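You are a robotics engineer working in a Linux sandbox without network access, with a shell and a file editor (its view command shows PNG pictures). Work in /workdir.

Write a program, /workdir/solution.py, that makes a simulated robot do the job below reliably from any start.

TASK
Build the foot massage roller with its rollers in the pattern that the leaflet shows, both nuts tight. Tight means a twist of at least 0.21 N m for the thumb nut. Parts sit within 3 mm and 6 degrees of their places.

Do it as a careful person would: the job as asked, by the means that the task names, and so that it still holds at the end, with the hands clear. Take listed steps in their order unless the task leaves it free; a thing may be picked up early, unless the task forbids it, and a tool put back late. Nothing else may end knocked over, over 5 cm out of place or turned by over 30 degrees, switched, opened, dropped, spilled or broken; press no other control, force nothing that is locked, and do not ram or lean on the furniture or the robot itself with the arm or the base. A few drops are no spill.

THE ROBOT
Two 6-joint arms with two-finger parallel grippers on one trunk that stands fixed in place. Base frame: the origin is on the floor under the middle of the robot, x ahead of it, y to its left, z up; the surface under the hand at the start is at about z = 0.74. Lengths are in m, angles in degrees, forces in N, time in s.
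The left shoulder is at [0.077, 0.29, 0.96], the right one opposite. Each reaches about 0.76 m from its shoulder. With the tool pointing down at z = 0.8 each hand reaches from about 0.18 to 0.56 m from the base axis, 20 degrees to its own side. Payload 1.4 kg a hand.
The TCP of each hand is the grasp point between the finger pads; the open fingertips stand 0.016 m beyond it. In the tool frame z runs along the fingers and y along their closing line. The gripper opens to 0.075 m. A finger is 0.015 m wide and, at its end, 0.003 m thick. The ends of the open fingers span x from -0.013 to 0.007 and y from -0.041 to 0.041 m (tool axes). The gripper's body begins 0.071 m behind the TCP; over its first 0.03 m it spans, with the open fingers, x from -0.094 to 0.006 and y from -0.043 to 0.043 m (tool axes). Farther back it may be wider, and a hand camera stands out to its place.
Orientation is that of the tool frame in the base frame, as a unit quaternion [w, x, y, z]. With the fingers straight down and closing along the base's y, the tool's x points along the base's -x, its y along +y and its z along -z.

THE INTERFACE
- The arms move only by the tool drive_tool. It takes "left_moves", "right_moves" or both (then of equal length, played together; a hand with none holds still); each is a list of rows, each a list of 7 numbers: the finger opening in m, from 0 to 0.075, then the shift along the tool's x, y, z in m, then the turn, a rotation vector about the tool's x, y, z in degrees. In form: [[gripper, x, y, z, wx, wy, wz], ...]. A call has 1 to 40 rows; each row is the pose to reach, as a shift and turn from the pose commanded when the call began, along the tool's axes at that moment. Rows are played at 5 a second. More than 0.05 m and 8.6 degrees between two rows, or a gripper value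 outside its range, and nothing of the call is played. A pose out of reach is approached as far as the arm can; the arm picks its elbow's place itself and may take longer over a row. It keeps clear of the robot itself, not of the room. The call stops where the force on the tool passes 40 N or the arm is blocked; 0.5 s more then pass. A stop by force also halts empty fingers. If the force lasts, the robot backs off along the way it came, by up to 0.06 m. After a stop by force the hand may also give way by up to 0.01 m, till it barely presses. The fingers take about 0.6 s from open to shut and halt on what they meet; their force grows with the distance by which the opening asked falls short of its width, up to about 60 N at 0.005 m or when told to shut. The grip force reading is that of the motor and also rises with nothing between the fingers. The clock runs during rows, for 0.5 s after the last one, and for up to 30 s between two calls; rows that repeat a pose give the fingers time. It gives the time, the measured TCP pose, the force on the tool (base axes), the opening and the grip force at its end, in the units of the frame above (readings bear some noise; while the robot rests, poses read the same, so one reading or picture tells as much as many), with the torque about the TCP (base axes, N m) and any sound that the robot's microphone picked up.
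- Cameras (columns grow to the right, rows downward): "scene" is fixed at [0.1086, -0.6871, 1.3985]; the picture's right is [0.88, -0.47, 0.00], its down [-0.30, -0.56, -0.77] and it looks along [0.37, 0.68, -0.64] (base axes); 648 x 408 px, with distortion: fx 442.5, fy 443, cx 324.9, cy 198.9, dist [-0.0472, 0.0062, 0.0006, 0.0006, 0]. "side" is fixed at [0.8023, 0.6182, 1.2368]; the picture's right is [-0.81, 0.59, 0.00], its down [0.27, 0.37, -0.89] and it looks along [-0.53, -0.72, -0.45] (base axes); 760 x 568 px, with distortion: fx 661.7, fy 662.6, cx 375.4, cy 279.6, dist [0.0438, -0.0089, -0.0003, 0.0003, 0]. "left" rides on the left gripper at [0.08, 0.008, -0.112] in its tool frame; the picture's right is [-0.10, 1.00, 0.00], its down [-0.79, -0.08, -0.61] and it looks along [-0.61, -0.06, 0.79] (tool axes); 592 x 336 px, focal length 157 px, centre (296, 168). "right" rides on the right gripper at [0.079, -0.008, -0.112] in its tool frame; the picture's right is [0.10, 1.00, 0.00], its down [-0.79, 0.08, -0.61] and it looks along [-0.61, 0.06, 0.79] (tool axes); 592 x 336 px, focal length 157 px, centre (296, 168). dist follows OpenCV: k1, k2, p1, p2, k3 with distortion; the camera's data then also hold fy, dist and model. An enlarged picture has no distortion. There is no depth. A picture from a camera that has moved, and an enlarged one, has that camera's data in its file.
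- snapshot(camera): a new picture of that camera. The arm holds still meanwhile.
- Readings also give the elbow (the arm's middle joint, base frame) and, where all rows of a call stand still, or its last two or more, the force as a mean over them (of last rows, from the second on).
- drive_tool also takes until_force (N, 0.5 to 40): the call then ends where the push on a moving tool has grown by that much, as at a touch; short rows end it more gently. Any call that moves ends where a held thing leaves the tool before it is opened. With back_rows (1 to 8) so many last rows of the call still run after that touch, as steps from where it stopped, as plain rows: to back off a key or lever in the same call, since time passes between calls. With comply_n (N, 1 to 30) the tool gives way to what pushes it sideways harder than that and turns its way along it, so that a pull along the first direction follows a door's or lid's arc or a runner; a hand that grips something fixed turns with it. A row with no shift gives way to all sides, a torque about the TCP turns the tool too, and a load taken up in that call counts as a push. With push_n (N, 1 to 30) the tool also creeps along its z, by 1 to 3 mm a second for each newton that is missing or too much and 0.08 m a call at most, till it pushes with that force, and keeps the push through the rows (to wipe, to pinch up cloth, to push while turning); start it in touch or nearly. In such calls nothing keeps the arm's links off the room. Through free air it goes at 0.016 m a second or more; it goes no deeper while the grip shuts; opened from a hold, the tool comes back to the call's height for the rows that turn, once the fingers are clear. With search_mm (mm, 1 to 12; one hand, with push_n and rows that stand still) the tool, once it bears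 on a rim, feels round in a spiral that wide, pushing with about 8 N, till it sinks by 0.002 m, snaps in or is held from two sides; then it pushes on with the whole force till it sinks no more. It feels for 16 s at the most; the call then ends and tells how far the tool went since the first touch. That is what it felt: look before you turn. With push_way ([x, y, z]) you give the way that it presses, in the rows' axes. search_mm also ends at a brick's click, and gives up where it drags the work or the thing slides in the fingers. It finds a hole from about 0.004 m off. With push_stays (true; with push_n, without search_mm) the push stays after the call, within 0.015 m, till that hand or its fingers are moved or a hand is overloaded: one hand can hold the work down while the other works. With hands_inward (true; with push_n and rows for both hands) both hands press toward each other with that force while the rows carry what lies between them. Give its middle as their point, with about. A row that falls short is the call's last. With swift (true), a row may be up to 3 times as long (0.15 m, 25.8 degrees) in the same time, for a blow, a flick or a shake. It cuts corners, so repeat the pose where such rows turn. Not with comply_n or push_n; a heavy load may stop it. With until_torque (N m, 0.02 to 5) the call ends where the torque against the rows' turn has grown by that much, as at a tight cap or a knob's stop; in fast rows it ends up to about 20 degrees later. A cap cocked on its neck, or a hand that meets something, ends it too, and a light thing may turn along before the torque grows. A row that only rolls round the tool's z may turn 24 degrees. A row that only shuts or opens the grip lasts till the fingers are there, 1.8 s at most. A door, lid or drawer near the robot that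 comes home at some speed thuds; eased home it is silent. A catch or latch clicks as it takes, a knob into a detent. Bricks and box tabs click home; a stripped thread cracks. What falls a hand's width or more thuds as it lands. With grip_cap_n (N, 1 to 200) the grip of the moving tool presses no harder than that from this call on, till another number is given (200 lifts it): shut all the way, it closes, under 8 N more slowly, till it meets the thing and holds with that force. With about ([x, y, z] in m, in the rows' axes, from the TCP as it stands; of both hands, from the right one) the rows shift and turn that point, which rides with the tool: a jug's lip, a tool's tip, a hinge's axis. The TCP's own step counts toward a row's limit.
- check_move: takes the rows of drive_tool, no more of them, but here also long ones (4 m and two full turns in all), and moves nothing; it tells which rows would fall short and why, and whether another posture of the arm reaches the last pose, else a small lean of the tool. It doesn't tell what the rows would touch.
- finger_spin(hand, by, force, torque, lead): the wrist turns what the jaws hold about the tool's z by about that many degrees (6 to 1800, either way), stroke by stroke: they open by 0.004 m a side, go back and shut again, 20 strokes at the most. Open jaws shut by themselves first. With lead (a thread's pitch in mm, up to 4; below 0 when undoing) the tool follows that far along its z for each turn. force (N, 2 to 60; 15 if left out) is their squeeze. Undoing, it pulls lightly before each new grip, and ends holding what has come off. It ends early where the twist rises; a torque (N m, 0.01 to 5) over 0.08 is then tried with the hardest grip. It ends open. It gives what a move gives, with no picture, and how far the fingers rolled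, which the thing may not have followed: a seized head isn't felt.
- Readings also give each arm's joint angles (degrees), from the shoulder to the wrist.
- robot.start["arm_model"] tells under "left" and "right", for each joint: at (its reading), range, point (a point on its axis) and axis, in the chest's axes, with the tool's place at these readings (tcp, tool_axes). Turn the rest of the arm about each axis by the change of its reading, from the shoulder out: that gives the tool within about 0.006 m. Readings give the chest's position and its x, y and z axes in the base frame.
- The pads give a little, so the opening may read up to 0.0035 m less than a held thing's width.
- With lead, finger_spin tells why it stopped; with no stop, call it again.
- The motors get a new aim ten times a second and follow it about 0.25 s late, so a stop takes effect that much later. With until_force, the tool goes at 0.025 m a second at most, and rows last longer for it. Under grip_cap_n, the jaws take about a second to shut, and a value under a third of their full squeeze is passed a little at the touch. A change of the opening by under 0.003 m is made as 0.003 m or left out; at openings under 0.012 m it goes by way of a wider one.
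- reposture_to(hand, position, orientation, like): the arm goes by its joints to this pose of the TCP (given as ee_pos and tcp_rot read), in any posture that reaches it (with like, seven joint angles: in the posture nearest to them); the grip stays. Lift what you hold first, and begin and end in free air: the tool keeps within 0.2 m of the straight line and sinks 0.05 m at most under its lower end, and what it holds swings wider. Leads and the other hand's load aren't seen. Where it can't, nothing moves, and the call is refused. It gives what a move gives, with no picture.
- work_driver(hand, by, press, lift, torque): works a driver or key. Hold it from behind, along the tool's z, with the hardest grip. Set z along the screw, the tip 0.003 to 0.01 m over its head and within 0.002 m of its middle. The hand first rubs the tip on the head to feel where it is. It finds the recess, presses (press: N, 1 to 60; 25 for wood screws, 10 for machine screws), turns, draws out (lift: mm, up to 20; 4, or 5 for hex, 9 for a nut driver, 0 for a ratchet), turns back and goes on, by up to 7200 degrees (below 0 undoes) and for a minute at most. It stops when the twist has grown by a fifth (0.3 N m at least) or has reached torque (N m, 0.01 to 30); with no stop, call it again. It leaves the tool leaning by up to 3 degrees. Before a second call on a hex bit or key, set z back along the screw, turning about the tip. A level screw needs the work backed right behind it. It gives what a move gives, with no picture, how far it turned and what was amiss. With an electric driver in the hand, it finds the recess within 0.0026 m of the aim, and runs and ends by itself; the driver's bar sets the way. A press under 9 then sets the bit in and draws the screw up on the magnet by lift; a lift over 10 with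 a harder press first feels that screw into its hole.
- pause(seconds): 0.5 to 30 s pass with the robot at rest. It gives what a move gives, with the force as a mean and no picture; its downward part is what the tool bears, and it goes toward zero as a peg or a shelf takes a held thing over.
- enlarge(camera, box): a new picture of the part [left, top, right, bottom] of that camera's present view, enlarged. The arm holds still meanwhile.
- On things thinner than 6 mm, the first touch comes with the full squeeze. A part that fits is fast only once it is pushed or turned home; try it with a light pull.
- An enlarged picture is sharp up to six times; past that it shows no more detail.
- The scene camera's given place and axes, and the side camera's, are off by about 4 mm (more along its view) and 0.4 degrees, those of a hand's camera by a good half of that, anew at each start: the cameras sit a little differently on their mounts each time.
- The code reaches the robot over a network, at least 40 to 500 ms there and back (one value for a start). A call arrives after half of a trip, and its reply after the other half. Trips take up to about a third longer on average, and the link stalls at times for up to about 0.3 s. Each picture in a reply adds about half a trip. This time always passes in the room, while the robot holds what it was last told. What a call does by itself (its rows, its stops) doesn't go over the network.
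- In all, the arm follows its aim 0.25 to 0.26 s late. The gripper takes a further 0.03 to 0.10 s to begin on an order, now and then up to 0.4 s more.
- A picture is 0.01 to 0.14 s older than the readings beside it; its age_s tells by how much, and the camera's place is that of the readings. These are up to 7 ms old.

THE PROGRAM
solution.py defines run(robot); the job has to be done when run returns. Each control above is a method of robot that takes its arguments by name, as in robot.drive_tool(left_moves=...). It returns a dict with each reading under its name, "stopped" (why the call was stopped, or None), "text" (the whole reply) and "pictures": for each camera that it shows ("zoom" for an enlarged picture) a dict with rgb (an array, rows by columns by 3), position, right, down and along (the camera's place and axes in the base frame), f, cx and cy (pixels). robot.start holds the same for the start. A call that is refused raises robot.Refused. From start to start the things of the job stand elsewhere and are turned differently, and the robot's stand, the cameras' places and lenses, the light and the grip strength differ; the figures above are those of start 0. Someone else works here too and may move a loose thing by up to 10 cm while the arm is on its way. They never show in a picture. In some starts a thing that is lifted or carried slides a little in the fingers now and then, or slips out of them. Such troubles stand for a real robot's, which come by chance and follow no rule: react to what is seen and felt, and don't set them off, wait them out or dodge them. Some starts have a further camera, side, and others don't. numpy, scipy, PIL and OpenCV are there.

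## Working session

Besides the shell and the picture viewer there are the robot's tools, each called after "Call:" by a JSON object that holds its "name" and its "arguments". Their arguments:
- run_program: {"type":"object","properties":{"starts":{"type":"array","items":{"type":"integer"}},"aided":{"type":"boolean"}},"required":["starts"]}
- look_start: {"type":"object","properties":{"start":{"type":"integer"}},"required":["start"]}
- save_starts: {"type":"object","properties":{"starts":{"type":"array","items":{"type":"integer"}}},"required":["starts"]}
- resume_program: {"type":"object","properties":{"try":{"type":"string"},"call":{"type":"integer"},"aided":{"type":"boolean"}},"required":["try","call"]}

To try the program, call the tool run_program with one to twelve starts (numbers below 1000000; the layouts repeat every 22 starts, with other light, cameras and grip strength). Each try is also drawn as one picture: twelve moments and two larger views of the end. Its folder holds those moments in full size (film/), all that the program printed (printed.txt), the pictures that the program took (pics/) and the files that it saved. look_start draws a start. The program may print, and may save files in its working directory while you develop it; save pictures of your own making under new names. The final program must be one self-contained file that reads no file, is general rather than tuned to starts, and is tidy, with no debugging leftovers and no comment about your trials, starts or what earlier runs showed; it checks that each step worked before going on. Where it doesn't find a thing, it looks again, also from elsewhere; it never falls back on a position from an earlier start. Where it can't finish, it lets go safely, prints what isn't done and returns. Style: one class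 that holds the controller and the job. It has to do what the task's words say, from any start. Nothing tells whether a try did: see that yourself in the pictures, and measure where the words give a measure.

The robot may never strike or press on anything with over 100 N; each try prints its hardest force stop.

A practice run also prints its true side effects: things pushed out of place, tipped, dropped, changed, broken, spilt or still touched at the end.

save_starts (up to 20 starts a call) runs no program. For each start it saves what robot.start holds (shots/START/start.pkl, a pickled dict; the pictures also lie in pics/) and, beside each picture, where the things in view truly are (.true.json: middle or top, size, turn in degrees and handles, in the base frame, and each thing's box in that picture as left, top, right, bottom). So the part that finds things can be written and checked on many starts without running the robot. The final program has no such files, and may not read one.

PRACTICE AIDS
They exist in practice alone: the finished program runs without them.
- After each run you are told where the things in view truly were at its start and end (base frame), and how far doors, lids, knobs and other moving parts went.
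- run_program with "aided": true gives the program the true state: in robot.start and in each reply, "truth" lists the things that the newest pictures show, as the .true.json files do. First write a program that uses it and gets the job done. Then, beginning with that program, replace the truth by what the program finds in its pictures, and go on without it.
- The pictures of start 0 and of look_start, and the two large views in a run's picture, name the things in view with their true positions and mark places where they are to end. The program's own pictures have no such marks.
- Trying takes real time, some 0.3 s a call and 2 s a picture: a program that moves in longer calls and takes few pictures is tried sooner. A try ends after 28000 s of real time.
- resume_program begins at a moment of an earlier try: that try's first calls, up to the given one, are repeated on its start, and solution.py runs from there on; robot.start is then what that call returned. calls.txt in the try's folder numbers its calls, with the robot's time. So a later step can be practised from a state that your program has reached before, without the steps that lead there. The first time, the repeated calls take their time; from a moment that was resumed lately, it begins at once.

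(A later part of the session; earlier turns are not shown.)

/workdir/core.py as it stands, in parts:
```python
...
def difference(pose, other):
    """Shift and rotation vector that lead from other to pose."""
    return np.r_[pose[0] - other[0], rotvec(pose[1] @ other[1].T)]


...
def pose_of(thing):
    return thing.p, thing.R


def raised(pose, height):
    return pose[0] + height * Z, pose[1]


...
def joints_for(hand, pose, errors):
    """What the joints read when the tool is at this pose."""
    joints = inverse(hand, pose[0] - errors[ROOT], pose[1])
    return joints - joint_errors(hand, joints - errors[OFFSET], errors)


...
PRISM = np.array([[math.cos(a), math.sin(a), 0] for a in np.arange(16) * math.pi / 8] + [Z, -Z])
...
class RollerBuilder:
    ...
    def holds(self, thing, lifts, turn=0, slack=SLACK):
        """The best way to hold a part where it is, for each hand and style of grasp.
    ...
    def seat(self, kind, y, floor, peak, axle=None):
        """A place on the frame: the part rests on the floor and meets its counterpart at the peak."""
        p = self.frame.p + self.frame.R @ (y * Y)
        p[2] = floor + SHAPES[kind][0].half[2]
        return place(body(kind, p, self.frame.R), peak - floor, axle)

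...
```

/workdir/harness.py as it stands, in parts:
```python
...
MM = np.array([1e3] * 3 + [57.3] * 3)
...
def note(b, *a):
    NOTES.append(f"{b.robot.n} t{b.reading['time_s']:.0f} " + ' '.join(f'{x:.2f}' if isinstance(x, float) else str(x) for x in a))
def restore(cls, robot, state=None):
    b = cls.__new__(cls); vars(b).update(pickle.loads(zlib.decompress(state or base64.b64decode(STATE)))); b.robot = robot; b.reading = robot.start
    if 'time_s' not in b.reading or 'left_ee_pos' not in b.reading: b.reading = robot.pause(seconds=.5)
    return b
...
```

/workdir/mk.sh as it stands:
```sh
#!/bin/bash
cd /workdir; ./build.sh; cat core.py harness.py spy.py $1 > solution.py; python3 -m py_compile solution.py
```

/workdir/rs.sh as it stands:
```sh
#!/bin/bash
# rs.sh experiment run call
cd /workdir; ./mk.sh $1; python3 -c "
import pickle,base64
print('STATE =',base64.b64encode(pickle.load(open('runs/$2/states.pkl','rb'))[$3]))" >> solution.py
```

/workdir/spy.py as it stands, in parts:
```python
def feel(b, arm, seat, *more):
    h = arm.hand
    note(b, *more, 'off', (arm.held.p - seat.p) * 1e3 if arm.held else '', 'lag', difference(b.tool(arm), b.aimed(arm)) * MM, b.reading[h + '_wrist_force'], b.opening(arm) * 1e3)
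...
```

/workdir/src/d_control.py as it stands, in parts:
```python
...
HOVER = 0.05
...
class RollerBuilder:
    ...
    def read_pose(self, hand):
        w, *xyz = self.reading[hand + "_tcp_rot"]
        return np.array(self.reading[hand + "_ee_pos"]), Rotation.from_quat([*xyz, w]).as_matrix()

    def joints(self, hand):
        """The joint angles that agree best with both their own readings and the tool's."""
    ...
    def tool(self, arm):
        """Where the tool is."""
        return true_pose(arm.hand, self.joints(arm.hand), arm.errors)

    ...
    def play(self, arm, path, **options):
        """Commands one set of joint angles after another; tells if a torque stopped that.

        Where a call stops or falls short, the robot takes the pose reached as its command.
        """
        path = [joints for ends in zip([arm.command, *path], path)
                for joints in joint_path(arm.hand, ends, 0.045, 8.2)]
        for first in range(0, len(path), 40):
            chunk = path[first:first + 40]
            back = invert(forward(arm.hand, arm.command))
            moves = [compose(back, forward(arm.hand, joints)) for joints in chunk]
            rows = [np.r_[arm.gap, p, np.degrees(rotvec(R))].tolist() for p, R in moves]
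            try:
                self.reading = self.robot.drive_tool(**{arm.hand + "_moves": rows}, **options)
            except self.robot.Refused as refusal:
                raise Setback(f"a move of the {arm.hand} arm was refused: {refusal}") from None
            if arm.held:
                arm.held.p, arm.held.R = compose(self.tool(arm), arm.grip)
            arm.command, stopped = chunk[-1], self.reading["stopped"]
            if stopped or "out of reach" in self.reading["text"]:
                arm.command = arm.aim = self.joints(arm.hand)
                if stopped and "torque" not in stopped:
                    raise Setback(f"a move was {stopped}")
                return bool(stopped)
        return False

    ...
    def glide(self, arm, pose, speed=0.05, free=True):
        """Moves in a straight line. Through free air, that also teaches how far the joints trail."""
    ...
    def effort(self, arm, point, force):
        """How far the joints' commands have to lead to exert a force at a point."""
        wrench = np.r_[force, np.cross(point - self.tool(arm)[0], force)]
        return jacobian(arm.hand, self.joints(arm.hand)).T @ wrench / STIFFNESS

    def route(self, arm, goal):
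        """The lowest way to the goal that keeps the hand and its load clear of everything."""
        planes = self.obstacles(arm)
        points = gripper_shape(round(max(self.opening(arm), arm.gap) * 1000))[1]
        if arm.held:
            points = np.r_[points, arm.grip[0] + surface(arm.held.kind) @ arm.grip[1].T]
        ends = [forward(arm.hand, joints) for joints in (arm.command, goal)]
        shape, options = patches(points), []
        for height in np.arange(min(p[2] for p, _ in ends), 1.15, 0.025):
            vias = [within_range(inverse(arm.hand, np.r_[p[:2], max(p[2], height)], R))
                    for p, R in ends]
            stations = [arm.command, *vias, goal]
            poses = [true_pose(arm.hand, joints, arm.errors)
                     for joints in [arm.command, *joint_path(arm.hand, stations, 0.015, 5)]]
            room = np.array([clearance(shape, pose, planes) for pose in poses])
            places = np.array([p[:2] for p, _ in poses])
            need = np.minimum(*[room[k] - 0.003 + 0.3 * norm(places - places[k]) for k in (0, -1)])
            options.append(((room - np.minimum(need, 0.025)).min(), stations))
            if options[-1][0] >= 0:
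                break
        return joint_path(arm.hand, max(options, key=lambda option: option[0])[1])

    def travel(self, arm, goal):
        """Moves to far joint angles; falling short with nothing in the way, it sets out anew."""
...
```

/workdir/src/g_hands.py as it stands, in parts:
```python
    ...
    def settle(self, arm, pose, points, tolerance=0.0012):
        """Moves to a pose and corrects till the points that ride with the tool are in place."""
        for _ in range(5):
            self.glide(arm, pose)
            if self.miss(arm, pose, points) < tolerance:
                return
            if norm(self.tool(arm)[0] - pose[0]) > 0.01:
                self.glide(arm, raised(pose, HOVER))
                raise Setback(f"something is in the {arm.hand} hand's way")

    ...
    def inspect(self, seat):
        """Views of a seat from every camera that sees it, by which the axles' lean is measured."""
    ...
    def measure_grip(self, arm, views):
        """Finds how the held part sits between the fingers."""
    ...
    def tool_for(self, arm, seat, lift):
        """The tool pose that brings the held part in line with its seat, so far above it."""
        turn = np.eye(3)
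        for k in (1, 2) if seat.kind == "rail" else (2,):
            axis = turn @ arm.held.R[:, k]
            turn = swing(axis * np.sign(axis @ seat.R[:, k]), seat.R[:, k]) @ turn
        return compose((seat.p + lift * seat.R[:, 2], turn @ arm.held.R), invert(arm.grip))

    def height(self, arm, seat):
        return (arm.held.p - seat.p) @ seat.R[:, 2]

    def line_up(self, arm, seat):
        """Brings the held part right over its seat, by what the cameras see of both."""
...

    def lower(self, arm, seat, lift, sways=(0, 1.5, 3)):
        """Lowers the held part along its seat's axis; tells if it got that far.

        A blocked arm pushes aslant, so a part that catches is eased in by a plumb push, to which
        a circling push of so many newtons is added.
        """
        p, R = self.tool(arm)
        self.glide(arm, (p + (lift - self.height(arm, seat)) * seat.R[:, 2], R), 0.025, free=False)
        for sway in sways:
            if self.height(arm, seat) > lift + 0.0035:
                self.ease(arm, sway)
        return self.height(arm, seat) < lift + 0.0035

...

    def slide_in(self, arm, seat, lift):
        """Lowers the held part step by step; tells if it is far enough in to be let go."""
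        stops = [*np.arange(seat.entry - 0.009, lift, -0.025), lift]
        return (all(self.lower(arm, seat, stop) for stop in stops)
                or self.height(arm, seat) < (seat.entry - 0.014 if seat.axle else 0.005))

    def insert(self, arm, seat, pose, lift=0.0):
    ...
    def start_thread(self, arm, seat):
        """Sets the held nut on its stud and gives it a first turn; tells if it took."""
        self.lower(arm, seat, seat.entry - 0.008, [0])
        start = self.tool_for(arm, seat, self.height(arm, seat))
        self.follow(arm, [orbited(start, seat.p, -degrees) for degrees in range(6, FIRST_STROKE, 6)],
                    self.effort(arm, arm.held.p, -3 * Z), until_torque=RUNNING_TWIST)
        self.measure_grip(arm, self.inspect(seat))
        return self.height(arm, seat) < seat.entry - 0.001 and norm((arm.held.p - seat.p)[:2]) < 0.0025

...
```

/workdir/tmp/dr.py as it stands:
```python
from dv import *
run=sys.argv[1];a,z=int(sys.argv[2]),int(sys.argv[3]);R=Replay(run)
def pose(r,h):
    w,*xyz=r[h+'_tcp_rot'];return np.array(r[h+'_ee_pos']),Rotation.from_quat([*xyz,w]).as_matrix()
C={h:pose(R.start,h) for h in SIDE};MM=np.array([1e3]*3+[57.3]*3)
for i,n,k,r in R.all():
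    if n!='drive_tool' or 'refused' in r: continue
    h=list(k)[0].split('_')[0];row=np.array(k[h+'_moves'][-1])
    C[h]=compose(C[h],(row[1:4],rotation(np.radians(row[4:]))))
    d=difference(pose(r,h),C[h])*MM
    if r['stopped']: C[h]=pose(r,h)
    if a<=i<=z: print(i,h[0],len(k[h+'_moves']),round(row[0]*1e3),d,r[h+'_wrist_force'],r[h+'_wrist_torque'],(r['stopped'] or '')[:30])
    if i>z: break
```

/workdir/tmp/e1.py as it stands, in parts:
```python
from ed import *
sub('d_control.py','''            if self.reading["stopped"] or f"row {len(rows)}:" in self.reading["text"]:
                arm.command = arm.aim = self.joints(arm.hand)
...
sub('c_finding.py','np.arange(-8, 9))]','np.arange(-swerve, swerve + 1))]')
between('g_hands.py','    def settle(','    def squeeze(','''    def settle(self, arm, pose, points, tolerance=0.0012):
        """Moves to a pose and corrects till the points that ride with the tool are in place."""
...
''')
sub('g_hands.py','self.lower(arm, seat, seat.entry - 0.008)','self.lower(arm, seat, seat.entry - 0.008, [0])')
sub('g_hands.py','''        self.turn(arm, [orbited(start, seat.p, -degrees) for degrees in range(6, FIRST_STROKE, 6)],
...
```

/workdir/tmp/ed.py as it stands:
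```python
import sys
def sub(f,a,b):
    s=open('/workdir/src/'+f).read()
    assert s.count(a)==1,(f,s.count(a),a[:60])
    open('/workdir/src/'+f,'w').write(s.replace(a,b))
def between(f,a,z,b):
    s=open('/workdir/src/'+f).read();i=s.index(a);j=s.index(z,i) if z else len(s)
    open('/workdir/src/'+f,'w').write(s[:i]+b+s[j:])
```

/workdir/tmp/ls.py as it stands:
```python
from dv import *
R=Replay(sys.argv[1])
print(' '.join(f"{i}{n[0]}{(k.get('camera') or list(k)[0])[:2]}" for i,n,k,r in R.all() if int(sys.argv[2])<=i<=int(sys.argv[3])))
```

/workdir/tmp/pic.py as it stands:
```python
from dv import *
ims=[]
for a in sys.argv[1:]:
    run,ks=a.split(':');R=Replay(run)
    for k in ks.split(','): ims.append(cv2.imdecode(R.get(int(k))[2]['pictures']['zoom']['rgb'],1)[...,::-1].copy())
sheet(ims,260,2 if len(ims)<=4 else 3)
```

Call:
{"name": "resume_program", "arguments": {"try": "024_start2", "call": 551, "aided": true}}

```text
start 2: the program ran to its end; ended at 807 s after 84 calls; force stops 0; side effects: foot roller cheek is still touched; picture: runs/026_start2/film.png
truly, at the start (base frame, m): roller axle middle [0.53, -0.07, 0.814], turned -90.0 degrees; roller axle middle [0.53, -0.118, 0.814], turned -90.0 degrees; roller axle middle [0.53, -0.166, 0.814], turned -90.0 degrees; roller axle middle [0.53, -0.214, 0.814], turned -90.0 degrees; ribbed roller middle [0.259, 0.233, 0.754], turned 98.0 degrees; fluted roller middle [0.48, 0.44, 0.754], turned 171.0 degrees; fluted roller middle [0.442, -0.119, 0.768], turned -109.0 degrees; ribbed roller middle [0.552, 0.341, 0.768], turned 144.0 degrees; knobbly roller middle [0.476, -0.057, 0.768], turned 125.0 degrees; knobbly roller middle [0.453, 0.367, 0.768], turned 94.0 degrees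; knobbly roller middle [0.3, -0.216, 0.768], turned -166.0 degrees; knobbly roller middle [0.559, 0.444, 0.754], turned -175.0 degrees; ribbed roller middle [0.316, 0.436, 0.754], turned 7.0 degrees; fluted roller middle [0.26, 0.026, 0.754], turned 94.0 degrees; fluted roller middle [0.495, -0.228, 0.768], turned -110.0 degrees; ribbed roller middle [0.503, 0.241, 0.768], turned 76.0 degrees
truly, at the end (base frame, m): roller axle middle [0.449, 0.026, 0.828], turned -110.0 degrees; roller axle middle [0.449, 0.128, 0.832], turned -38.0 degrees; ribbed roller middle [0.45, 0.025, 0.861], turned 69.0 degrees; fluted roller middle [0.449, 0.059, 0.862], turned -167.0 degrees; fluted roller middle [0.449, 0.095, 0.799], turned -59.0 degrees; ribbed roller middle [0.45, 0.027, 0.797], turned 45.0 degrees; knobbly roller middle [0.449, 0.06, 0.83], turned -164.0 degrees; knobbly roller middle [0.449, 0.128, 0.832], turned 5.0 degrees; knobbly roller middle [0.449, 0.094, 0.831], turned -139.0 degrees; knobbly roller middle [0.45, 0.026, 0.829], turned -55.0 degrees; ribbed roller middle [0.449, 0.127, 0.864], turned -104.0 degrees; fluted roller middle [0.45, 0.093, 0.863], turned 172.0 degrees; fluted roller middle [0.449, 0.061, 0.798], turned -41.0 degrees; ribbed roller middle [0.449, 0.129, 0.8], turned -4.0 degrees; side cheek middle [0.449, 0.075, 0.903], turned 90.0 degrees; thumb nut middle [0.564, -0.212, 0.759], turned -173.0 degrees
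Setback("something is in the right hand's way")
calls 84 real 1201 cpu 12
```

```bash
cd /workdir && grep -v -E "settle|seen|leans" runs/026_start2/notes.txt | grep -E "^[0-9]+ t" | sed 's/the commanded pose is now the measured one//; s/the right tool went since the first touch//; s/stopped in row . (right hand)//' | cut -c1-230
```

```text
8 t686 TRIAL 0
13 t699  lower 17.50 False pushedpushedpushed off [-2.81 -4.68 26.7 ] lag [ 0.59 -5.3   9.24 -0.58 -0.47 -0.24] [3.0, 1.3, 3.0] 43.20
14 t700 up off [ 0.32 -1.98 33.19] lag [ 0.39 -1.91 -1.33 -0.18  0.22 -0.17] [-6.2, -4.3, -2.2] 43.20
22 t707 TRIAL 1
25 t711  lower 17.50 False pushed off [-2.38 -2.29 26.89] lag [-1.02 -1.75  9.35  0.21 -0.38  0.01] [-1.5, -1.3, -1.0] 43.20
27 t721 SEARCH [': [0.0019, 0.0046, -0.0262]', ': it sank and bears again, or is held from two sides; '] off [0.19 1.2  0.39] lag [0. 0. 0. 0. 0. 0.] [-0.7, -0.9, 0.6] 43.20
28 t722  lower 0.00 True  off [0.09 1.58 0.41] lag [-0.07  0.4   0.38  0.06 -0.07  0.05] [4.2, 2.0, 2.5] 43.20
29 t724 up off [-0.31 -1.46 29.09] lag [-0.25 -1.38 -5.42 -0.19  0.09  0.  ] [-6.1, -4.1, -2.4] 43.20
36 t730 TRIAL 2
38 t732  lower 17.50 True  off [-0.14 -0.15 15.92] lag [-0.33  0.47 -1.61  0.04 -0.05  0.04] [5.4, 4.6, 0.8] 43.20
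41 t740  lower 0.00 True pushedpushed off [-0.6  -0.02  1.77] lag [-0.47  0.15  1.74  0.06 -0.24  0.09] [-3.1, -2.6, -2.2] 43.20
42 t742 up off [-0.34 -0.27 30.65] lag [-0.19 -0.16 -3.85 -0.38  0.47  0.01] [-6.2, -4.6, -2.8] 43.20
46 t742 TRIAL 3
48 t747  lower 17.50 True  off [ 0.5  -0.23 15.18] lag [-0.14 -0.05 -2.33 -0.22  0.25 -0.  ] [5.8, 4.4, 1.5] 43.20
50 t750  lower 0.00 False pushed off [-0.    0.04 10.42] lag [-0.65  0.16 10.35  0.61 -0.82  0.01] [1.5, 0.6, 2.1] 43.20
52 t754 SEARCH [': [-0.0002, -0.0006, -0.0102]', ': it sank and bears again, or is held from two sides; '] off [-0.71 -0.18  0.48] lag [0. 0. 0. 0. 0. 0.] [-2.5, -1.6, -1.4] 43.20
53 t756 up off [-1.19  0.04 28.14] lag [-1.04  0.15 -6.36 -0.35  0.44  0.11] [-5.2, -4.6, -2.8] 43.20
62 t764 TRIAL 4
64 t766  lower 17.50 True  off [ 1.91 -2.03 16.11] lag [ 0.36  0.92 -1.42  0.04  0.16 -0.01] [4.8, 5.3, 0.0] 43.20
65 t768  lower 0.00 True  off [ 1.92 -1.72  1.42] lag [ 0.04  0.33  1.39  0.03 -0.02  0.02] [3.3, 3.5, 1.1] 43.20
66 t770 up off [ 0.78 -0.51 34.05] lag [ 0.73 -0.45 -0.47 -0.14 -0.27 -0.12] [-2.5, -2.0, -2.7] 43.20
71 t773 TRIAL 5
73 t776  lower 17.50 True  off [ 1.33 -1.56 17.08] lag [-0.36 -0.71 -0.44 -0.1   0.31 -0.05] [5.7, 4.7, 0.6] 43.20
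75 t779  lower 0.00 False pushed off [ 2.22 -1.62 12.09] lag [ 0.74 -0.16 12.02  0.56 -0.71 -0.18] [2.6, 3.0, 0.5] 43.20
77 t798 SEARCH [': [-0.0003, 0.0003, -0.0011]'] off [ 1.32 -0.79 -2.17] lag [-0.7  -0.26 -2.67  4.66 -3.18 -0.01] [-3.2, -2.3, 4.9] 43.50
78 t801 up off [-0.12 -0.26  5.73] lag [  0.22   0.11 -28.68  -1.46   1.26   0.13] [-7.5, -5.4, -2.4] 43.50
```

```bash
cd /workdir && ./py tmp/ls.py 026_start2 53 84; grep -E "seen|leans" runs/026_start2/notes.txt | tail -7 | cut -c1-140; ./py tmp/pic.py 026_start2:69,70,81,82
```

```text
53dri 54ele 55eri 56esc 57esi 58dri 59dri 60dri 61dri 62dri 63dri 64dri 65dri 66dri 67ele 68eri 69esc 70esi 71dri 72dri 73dri 74dri 75dri 76dri 77dri 78dri 79ele 80eri 81esc 82esi 83dri 84dri
46 t742  seen ['le', 'ri', 'sc', 'si'] [ 0.07 -0.26  0.11 -0.17  0.17  0.05] 450 0.90
46 t742  leans [-0.25  0.89] [ 0.52 -0.61] [ 0.   -0.57] [-0.19  0.71]
57 t756  seen ['le', 'ri', 'sc', 'si'] [ 1.41 -1.02 -0.2  -0.69  0.17 -0.21] 451 0.89
62 t764  leans [ 0.05 -0.28] [-0.49  0.19] [-0.68  0.24] [ 0.04 -0.21]
70 t770  seen ['le', 'ri', 'sc', 'si'] [ 0.32 -0.21 -0.25  0.17  0.09 -0.09] 455 0.89
71 t773  leans [ 0.8  -1.75] [ 0.6  -0.89] [-0.4   0.06] [ 0.44 -1.56]
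82 t801  seen ['le', 'ri', 'sc', 'si'] [ 0.6   0.13  1.87 -3.06 -0.09  0.05] 456 0.89
```

View /workdir/tmp/m0.png

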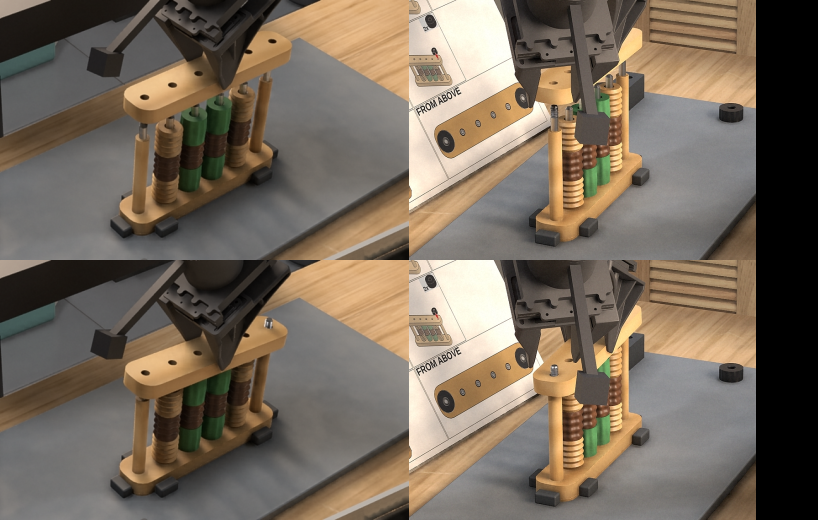

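```bash
cd /workdir/tmp && cat > e2.py <<'E'
from ed import *
sub('d_control.py','''                if stopped and "torque" not in stopped:
''','''                if stopped and not options:
''')
sub('d_control.py','tells if a torque stopped that.','tells if an option stopped that.')
between('g_hands.py','    def lower(','    def slide_in(','''    def lower(self, arm, seat, lift):
        """Lowers the held part along its seat's axis; tells if it got that far.

        A blocked arm pushes aslant, so a part that catches is eased in by a plumb push.
        """
        p, R = self.tool(arm)
        self.glide(arm, (p + min(lift - self.height(arm, seat), 0) * seat.R[:, 2], R), 0.025, free=False)
        if self.height(arm, seat) > lift + 0.0035:
            push = self.joints(arm.hand) + self.effort(arm, arm.held.p - seat.half[2] * Z, -5 * Z)
            self.play(arm, [push] * 3 + [arm.command] * 2)
        return self.height(arm, seat) < lift + 0.0035

    def feel_in(self, arm, seat, lift):
        """Feels round for the way in with a part that has caught; tells if it sank that far."""
        self.play(arm, [self.joints(arm.hand) + self.effort(arm, arm.held.p, -2 * Z)] * 2)
        down = -Z @ self.read_pose(arm.hand)[1]
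        self.play(arm, [arm.command] * 2, push_n=5, push_way=down.tolist(), search_mm=4)
        return self.height(arm, seat) < lift + 0.0035

''')
sub('g_hands.py','self.lower(arm, seat, seat.entry - 0.008, [0])','self.lower(arm, seat, seat.entry - 0.008)')
E
python3 e2.py; cd ..
cat > x4.py <<'E'

def main(robot):
    b = restore(B, robot); arm = next(a for a in b.arms.values() if a.held); seat = next(s for s in b.seats if not s.part)
    rng = np.random.default_rng(1)
    b.loose.append(arm.held); arm.held.p, arm.held.R = pose_of(arm.taken[1]); t = arm.held; arm.held = None; key = t.tried[-1]; b.loose.pop()
    pose = b.holds(seat, (seat.approach, 0))[key].pose; arm.held = t
    b.travel(arm, joints_for(arm.hand, raised(pose, seat.approach), arm.errors))
    for trial in range(10):
        b.line_up(arm, seat); note(b, 'TRIAL', trial)
        p, R = b.tool(arm); b.glide(arm, (p + .002 * (trial > 1) * PRISM[rng.integers(16)], R))
        for stop in (seat.entry - .009, 0):
            ok = b.lower(arm, seat, stop)
            if not ok or (trial == 1 and stop == 0):
                ok = b.feel_in(arm, seat, stop)
                feel(b, arm, seat, 'SEARCH', [l for l in b.reading['text'].split('\n') if not l.startswith(('left_', 'right_', 'chest', 'time')) and 'allow' not in l])
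            if not ok: break
        b.measure_grip(arm, b.inspect(seat))
        b.glide(arm, b.tool_for(arm, seat, seat.entry + .008), .025); feel(b, arm, seat, 'up')
E
grep "MARK held" runs/024_start18/notes.txt | head -4
```

```text
61 t114 MARK held
100 t159 MARK held
144 t210 MARK held
174 t244 MARK held
```

```bash
cd /workdir && ./rs.sh x4.py 024_start18 61
```

```text
(no output)
```

Call:
{"name": "resume_program", "arguments": {"try": "024_start18", "call": 61, "aided": true}}

```text
start 18: the program ran to its end; ended at 176 s after 43 calls; force stops 0; side effects: foot roller axle4 is still touched; picture: runs/027_start18/film.png
truly, at the start (base frame, m): roller axle middle [0.63, -0.12, 0.814], turned -90.0 degrees; roller axle middle [0.63, -0.168, 0.814], turned -90.0 degrees; roller axle middle [0.63, -0.216, 0.814], turned -90.0 degrees; roller axle middle [0.63, -0.264, 0.814], turned -90.0 degrees; ribbed roller middle [0.367, 0.3, 0.754], turned 90.0 degrees; fluted roller middle [0.572, 0.303, 0.768], turned -75.0 degrees; fluted roller middle [0.555, -0.139, 0.768], turned -17.0 degrees; ribbed roller middle [0.354, 0.179, 0.754], turned -89.0 degrees; knobbly roller middle [0.393, 0.392, 0.754], turned -176.0 degrees; knobbly roller middle [0.471, 0.185, 0.768], turned -9.0 degrees; knobbly roller middle [0.521, -0.247, 0.768], turned 121.0 degrees; knobbly roller middle [0.468, 0.338, 0.768], turned 61.0 degrees; ribbed roller middle [0.454, 0.274, 0.768], turned -33.0 degrees; fluted roller middle [0.608, -0.083, 0.768], turned -149.0 degrees; fluted roller middle [0.408, -0.151, 0.768], turned 84.0 degrees; ribbed roller middle [0.622, 0.345, 0.768], turned -5.0 degrees
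truly, at the end (base frame, m): roller axle middle [0.63, -0.12, 0.814], turned -90.0 degrees; roller axle middle [0.63, -0.168, 0.814], turned -90.0 degrees; roller axle middle [0.63, -0.216, 0.814], turned -90.0 degrees; roller axle middle [0.547, 0.078, 0.858], turned -51.0 degrees; ribbed roller middle [0.367, 0.3, 0.754], turned 90.0 degrees; fluted roller middle [0.572, 0.303, 0.768], turned -75.0 degrees; fluted roller middle [0.555, -0.139, 0.768], turned -17.0 degrees; ribbed roller middle [0.354, 0.179, 0.754], turned -89.0 degrees; knobbly roller middle [0.393, 0.392, 0.754], turned -176.0 degrees; knobbly roller middle [0.471, 0.185, 0.768], turned -9.0 degrees; knobbly roller middle [0.521, -0.247, 0.768], turned 121.0 degrees; knobbly roller middle [0.468, 0.338, 0.768], turned 61.0 degrees; ribbed roller middle [0.454, 0.274, 0.768], turned -33.0 degrees; fluted roller middle [0.608, -0.083, 0.768], turned -149.0 degrees; fluted roller middle [0.408, -0.151, 0.768], turned 84.0 degrees; ribbed roller middle [0.622, 0.345, 0.768], turned -5.0 degrees
Setback("something is in the right hand's way")
calls 43 real 306 cpu 7
```

```bash
cd /workdir && grep -v -E "settle|leans|TRIAL" runs/027_start18/notes.txt | grep -E "^[0-9]+ t" | sed "s/the commanded pose is now the measured one//; s/the [a-z]* tool went since the first touch//; s/stopped in row . ([a-z]* hand)//; s/\['le[^]]*\]//; s/  */ /g" | cut -c1-170
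```

```text
5 t119 seen [-1.71 -2.34 -3.87 -0.56 0.1 -0.01] 172 0.94
10 t123 seen [-0.39 0.63 0.48 -0.08 -0.08 0. ] 172 0.97
12 t128 lower 6.00 True off [-0.85 0.79 4.67] lag [ 0.24 0.53 -1.33 -0.11 -0.04 -0.02] [-0.3, 0.6, 1.0] 7.20
13 t129 lower 0.00 True off [-1.15 1.12 0.18] lag [-0.33 0.3 0.17 0.05 -0.06 0.07] [1.6, 0.2, 1.5] 7.20
17 t129 seen [ 0.99 -1.04 -0. 0.13 0.08 0. ] 126 0.98
18 t134 up off [-0.16 -1.4 15.62] lag [-0.07 -1.12 -7.37 -0.29 0.08 -0.04] [-0.9, 0.4, -1.9] 7.20
22 t134 seen [-0.31 1.29 -2.97 -0.11 -0. 0. ] 160 0.97
29 t145 lower 6.00 True pushed off [-0.17 -0.09 0.5 ] lag [ 1.13 0.92 -5.51 -0.09 -0.02 -0.03] [-2.8, -1.7, -0.9] 7.20
30 t146 lower 0.00 True off [-0.28 0.3 0.79] lag [-0.15 0.45 0.78 -0.04 -0.07 0.04] [-3.9, -1.9, -1.1] 7.20
32 t165 SEARCH [': [0.0, 0.0005, -0.0002]'] off [ 0.35 0.95 -4.83] lag [-0.6 0.44 -5.04 0.7 -1.25 -0.22] [-6.2, -4.0, 7.6] 7.20
36 t165 seen [-0.53 -0.78 1.99 -0.37 0.45 -0. ] 129 0.99
37 t169 up off [-0.3 -0.91 4.17] lag [ -1.25 -1.43 -19. 0.59 -1.07 0. ] [-1.8, -0.6, -1.3] 7.20
41 t169 seen [-0.64 0.36 0.21 -0.18 0.15 -0. ] 137 0.96
```

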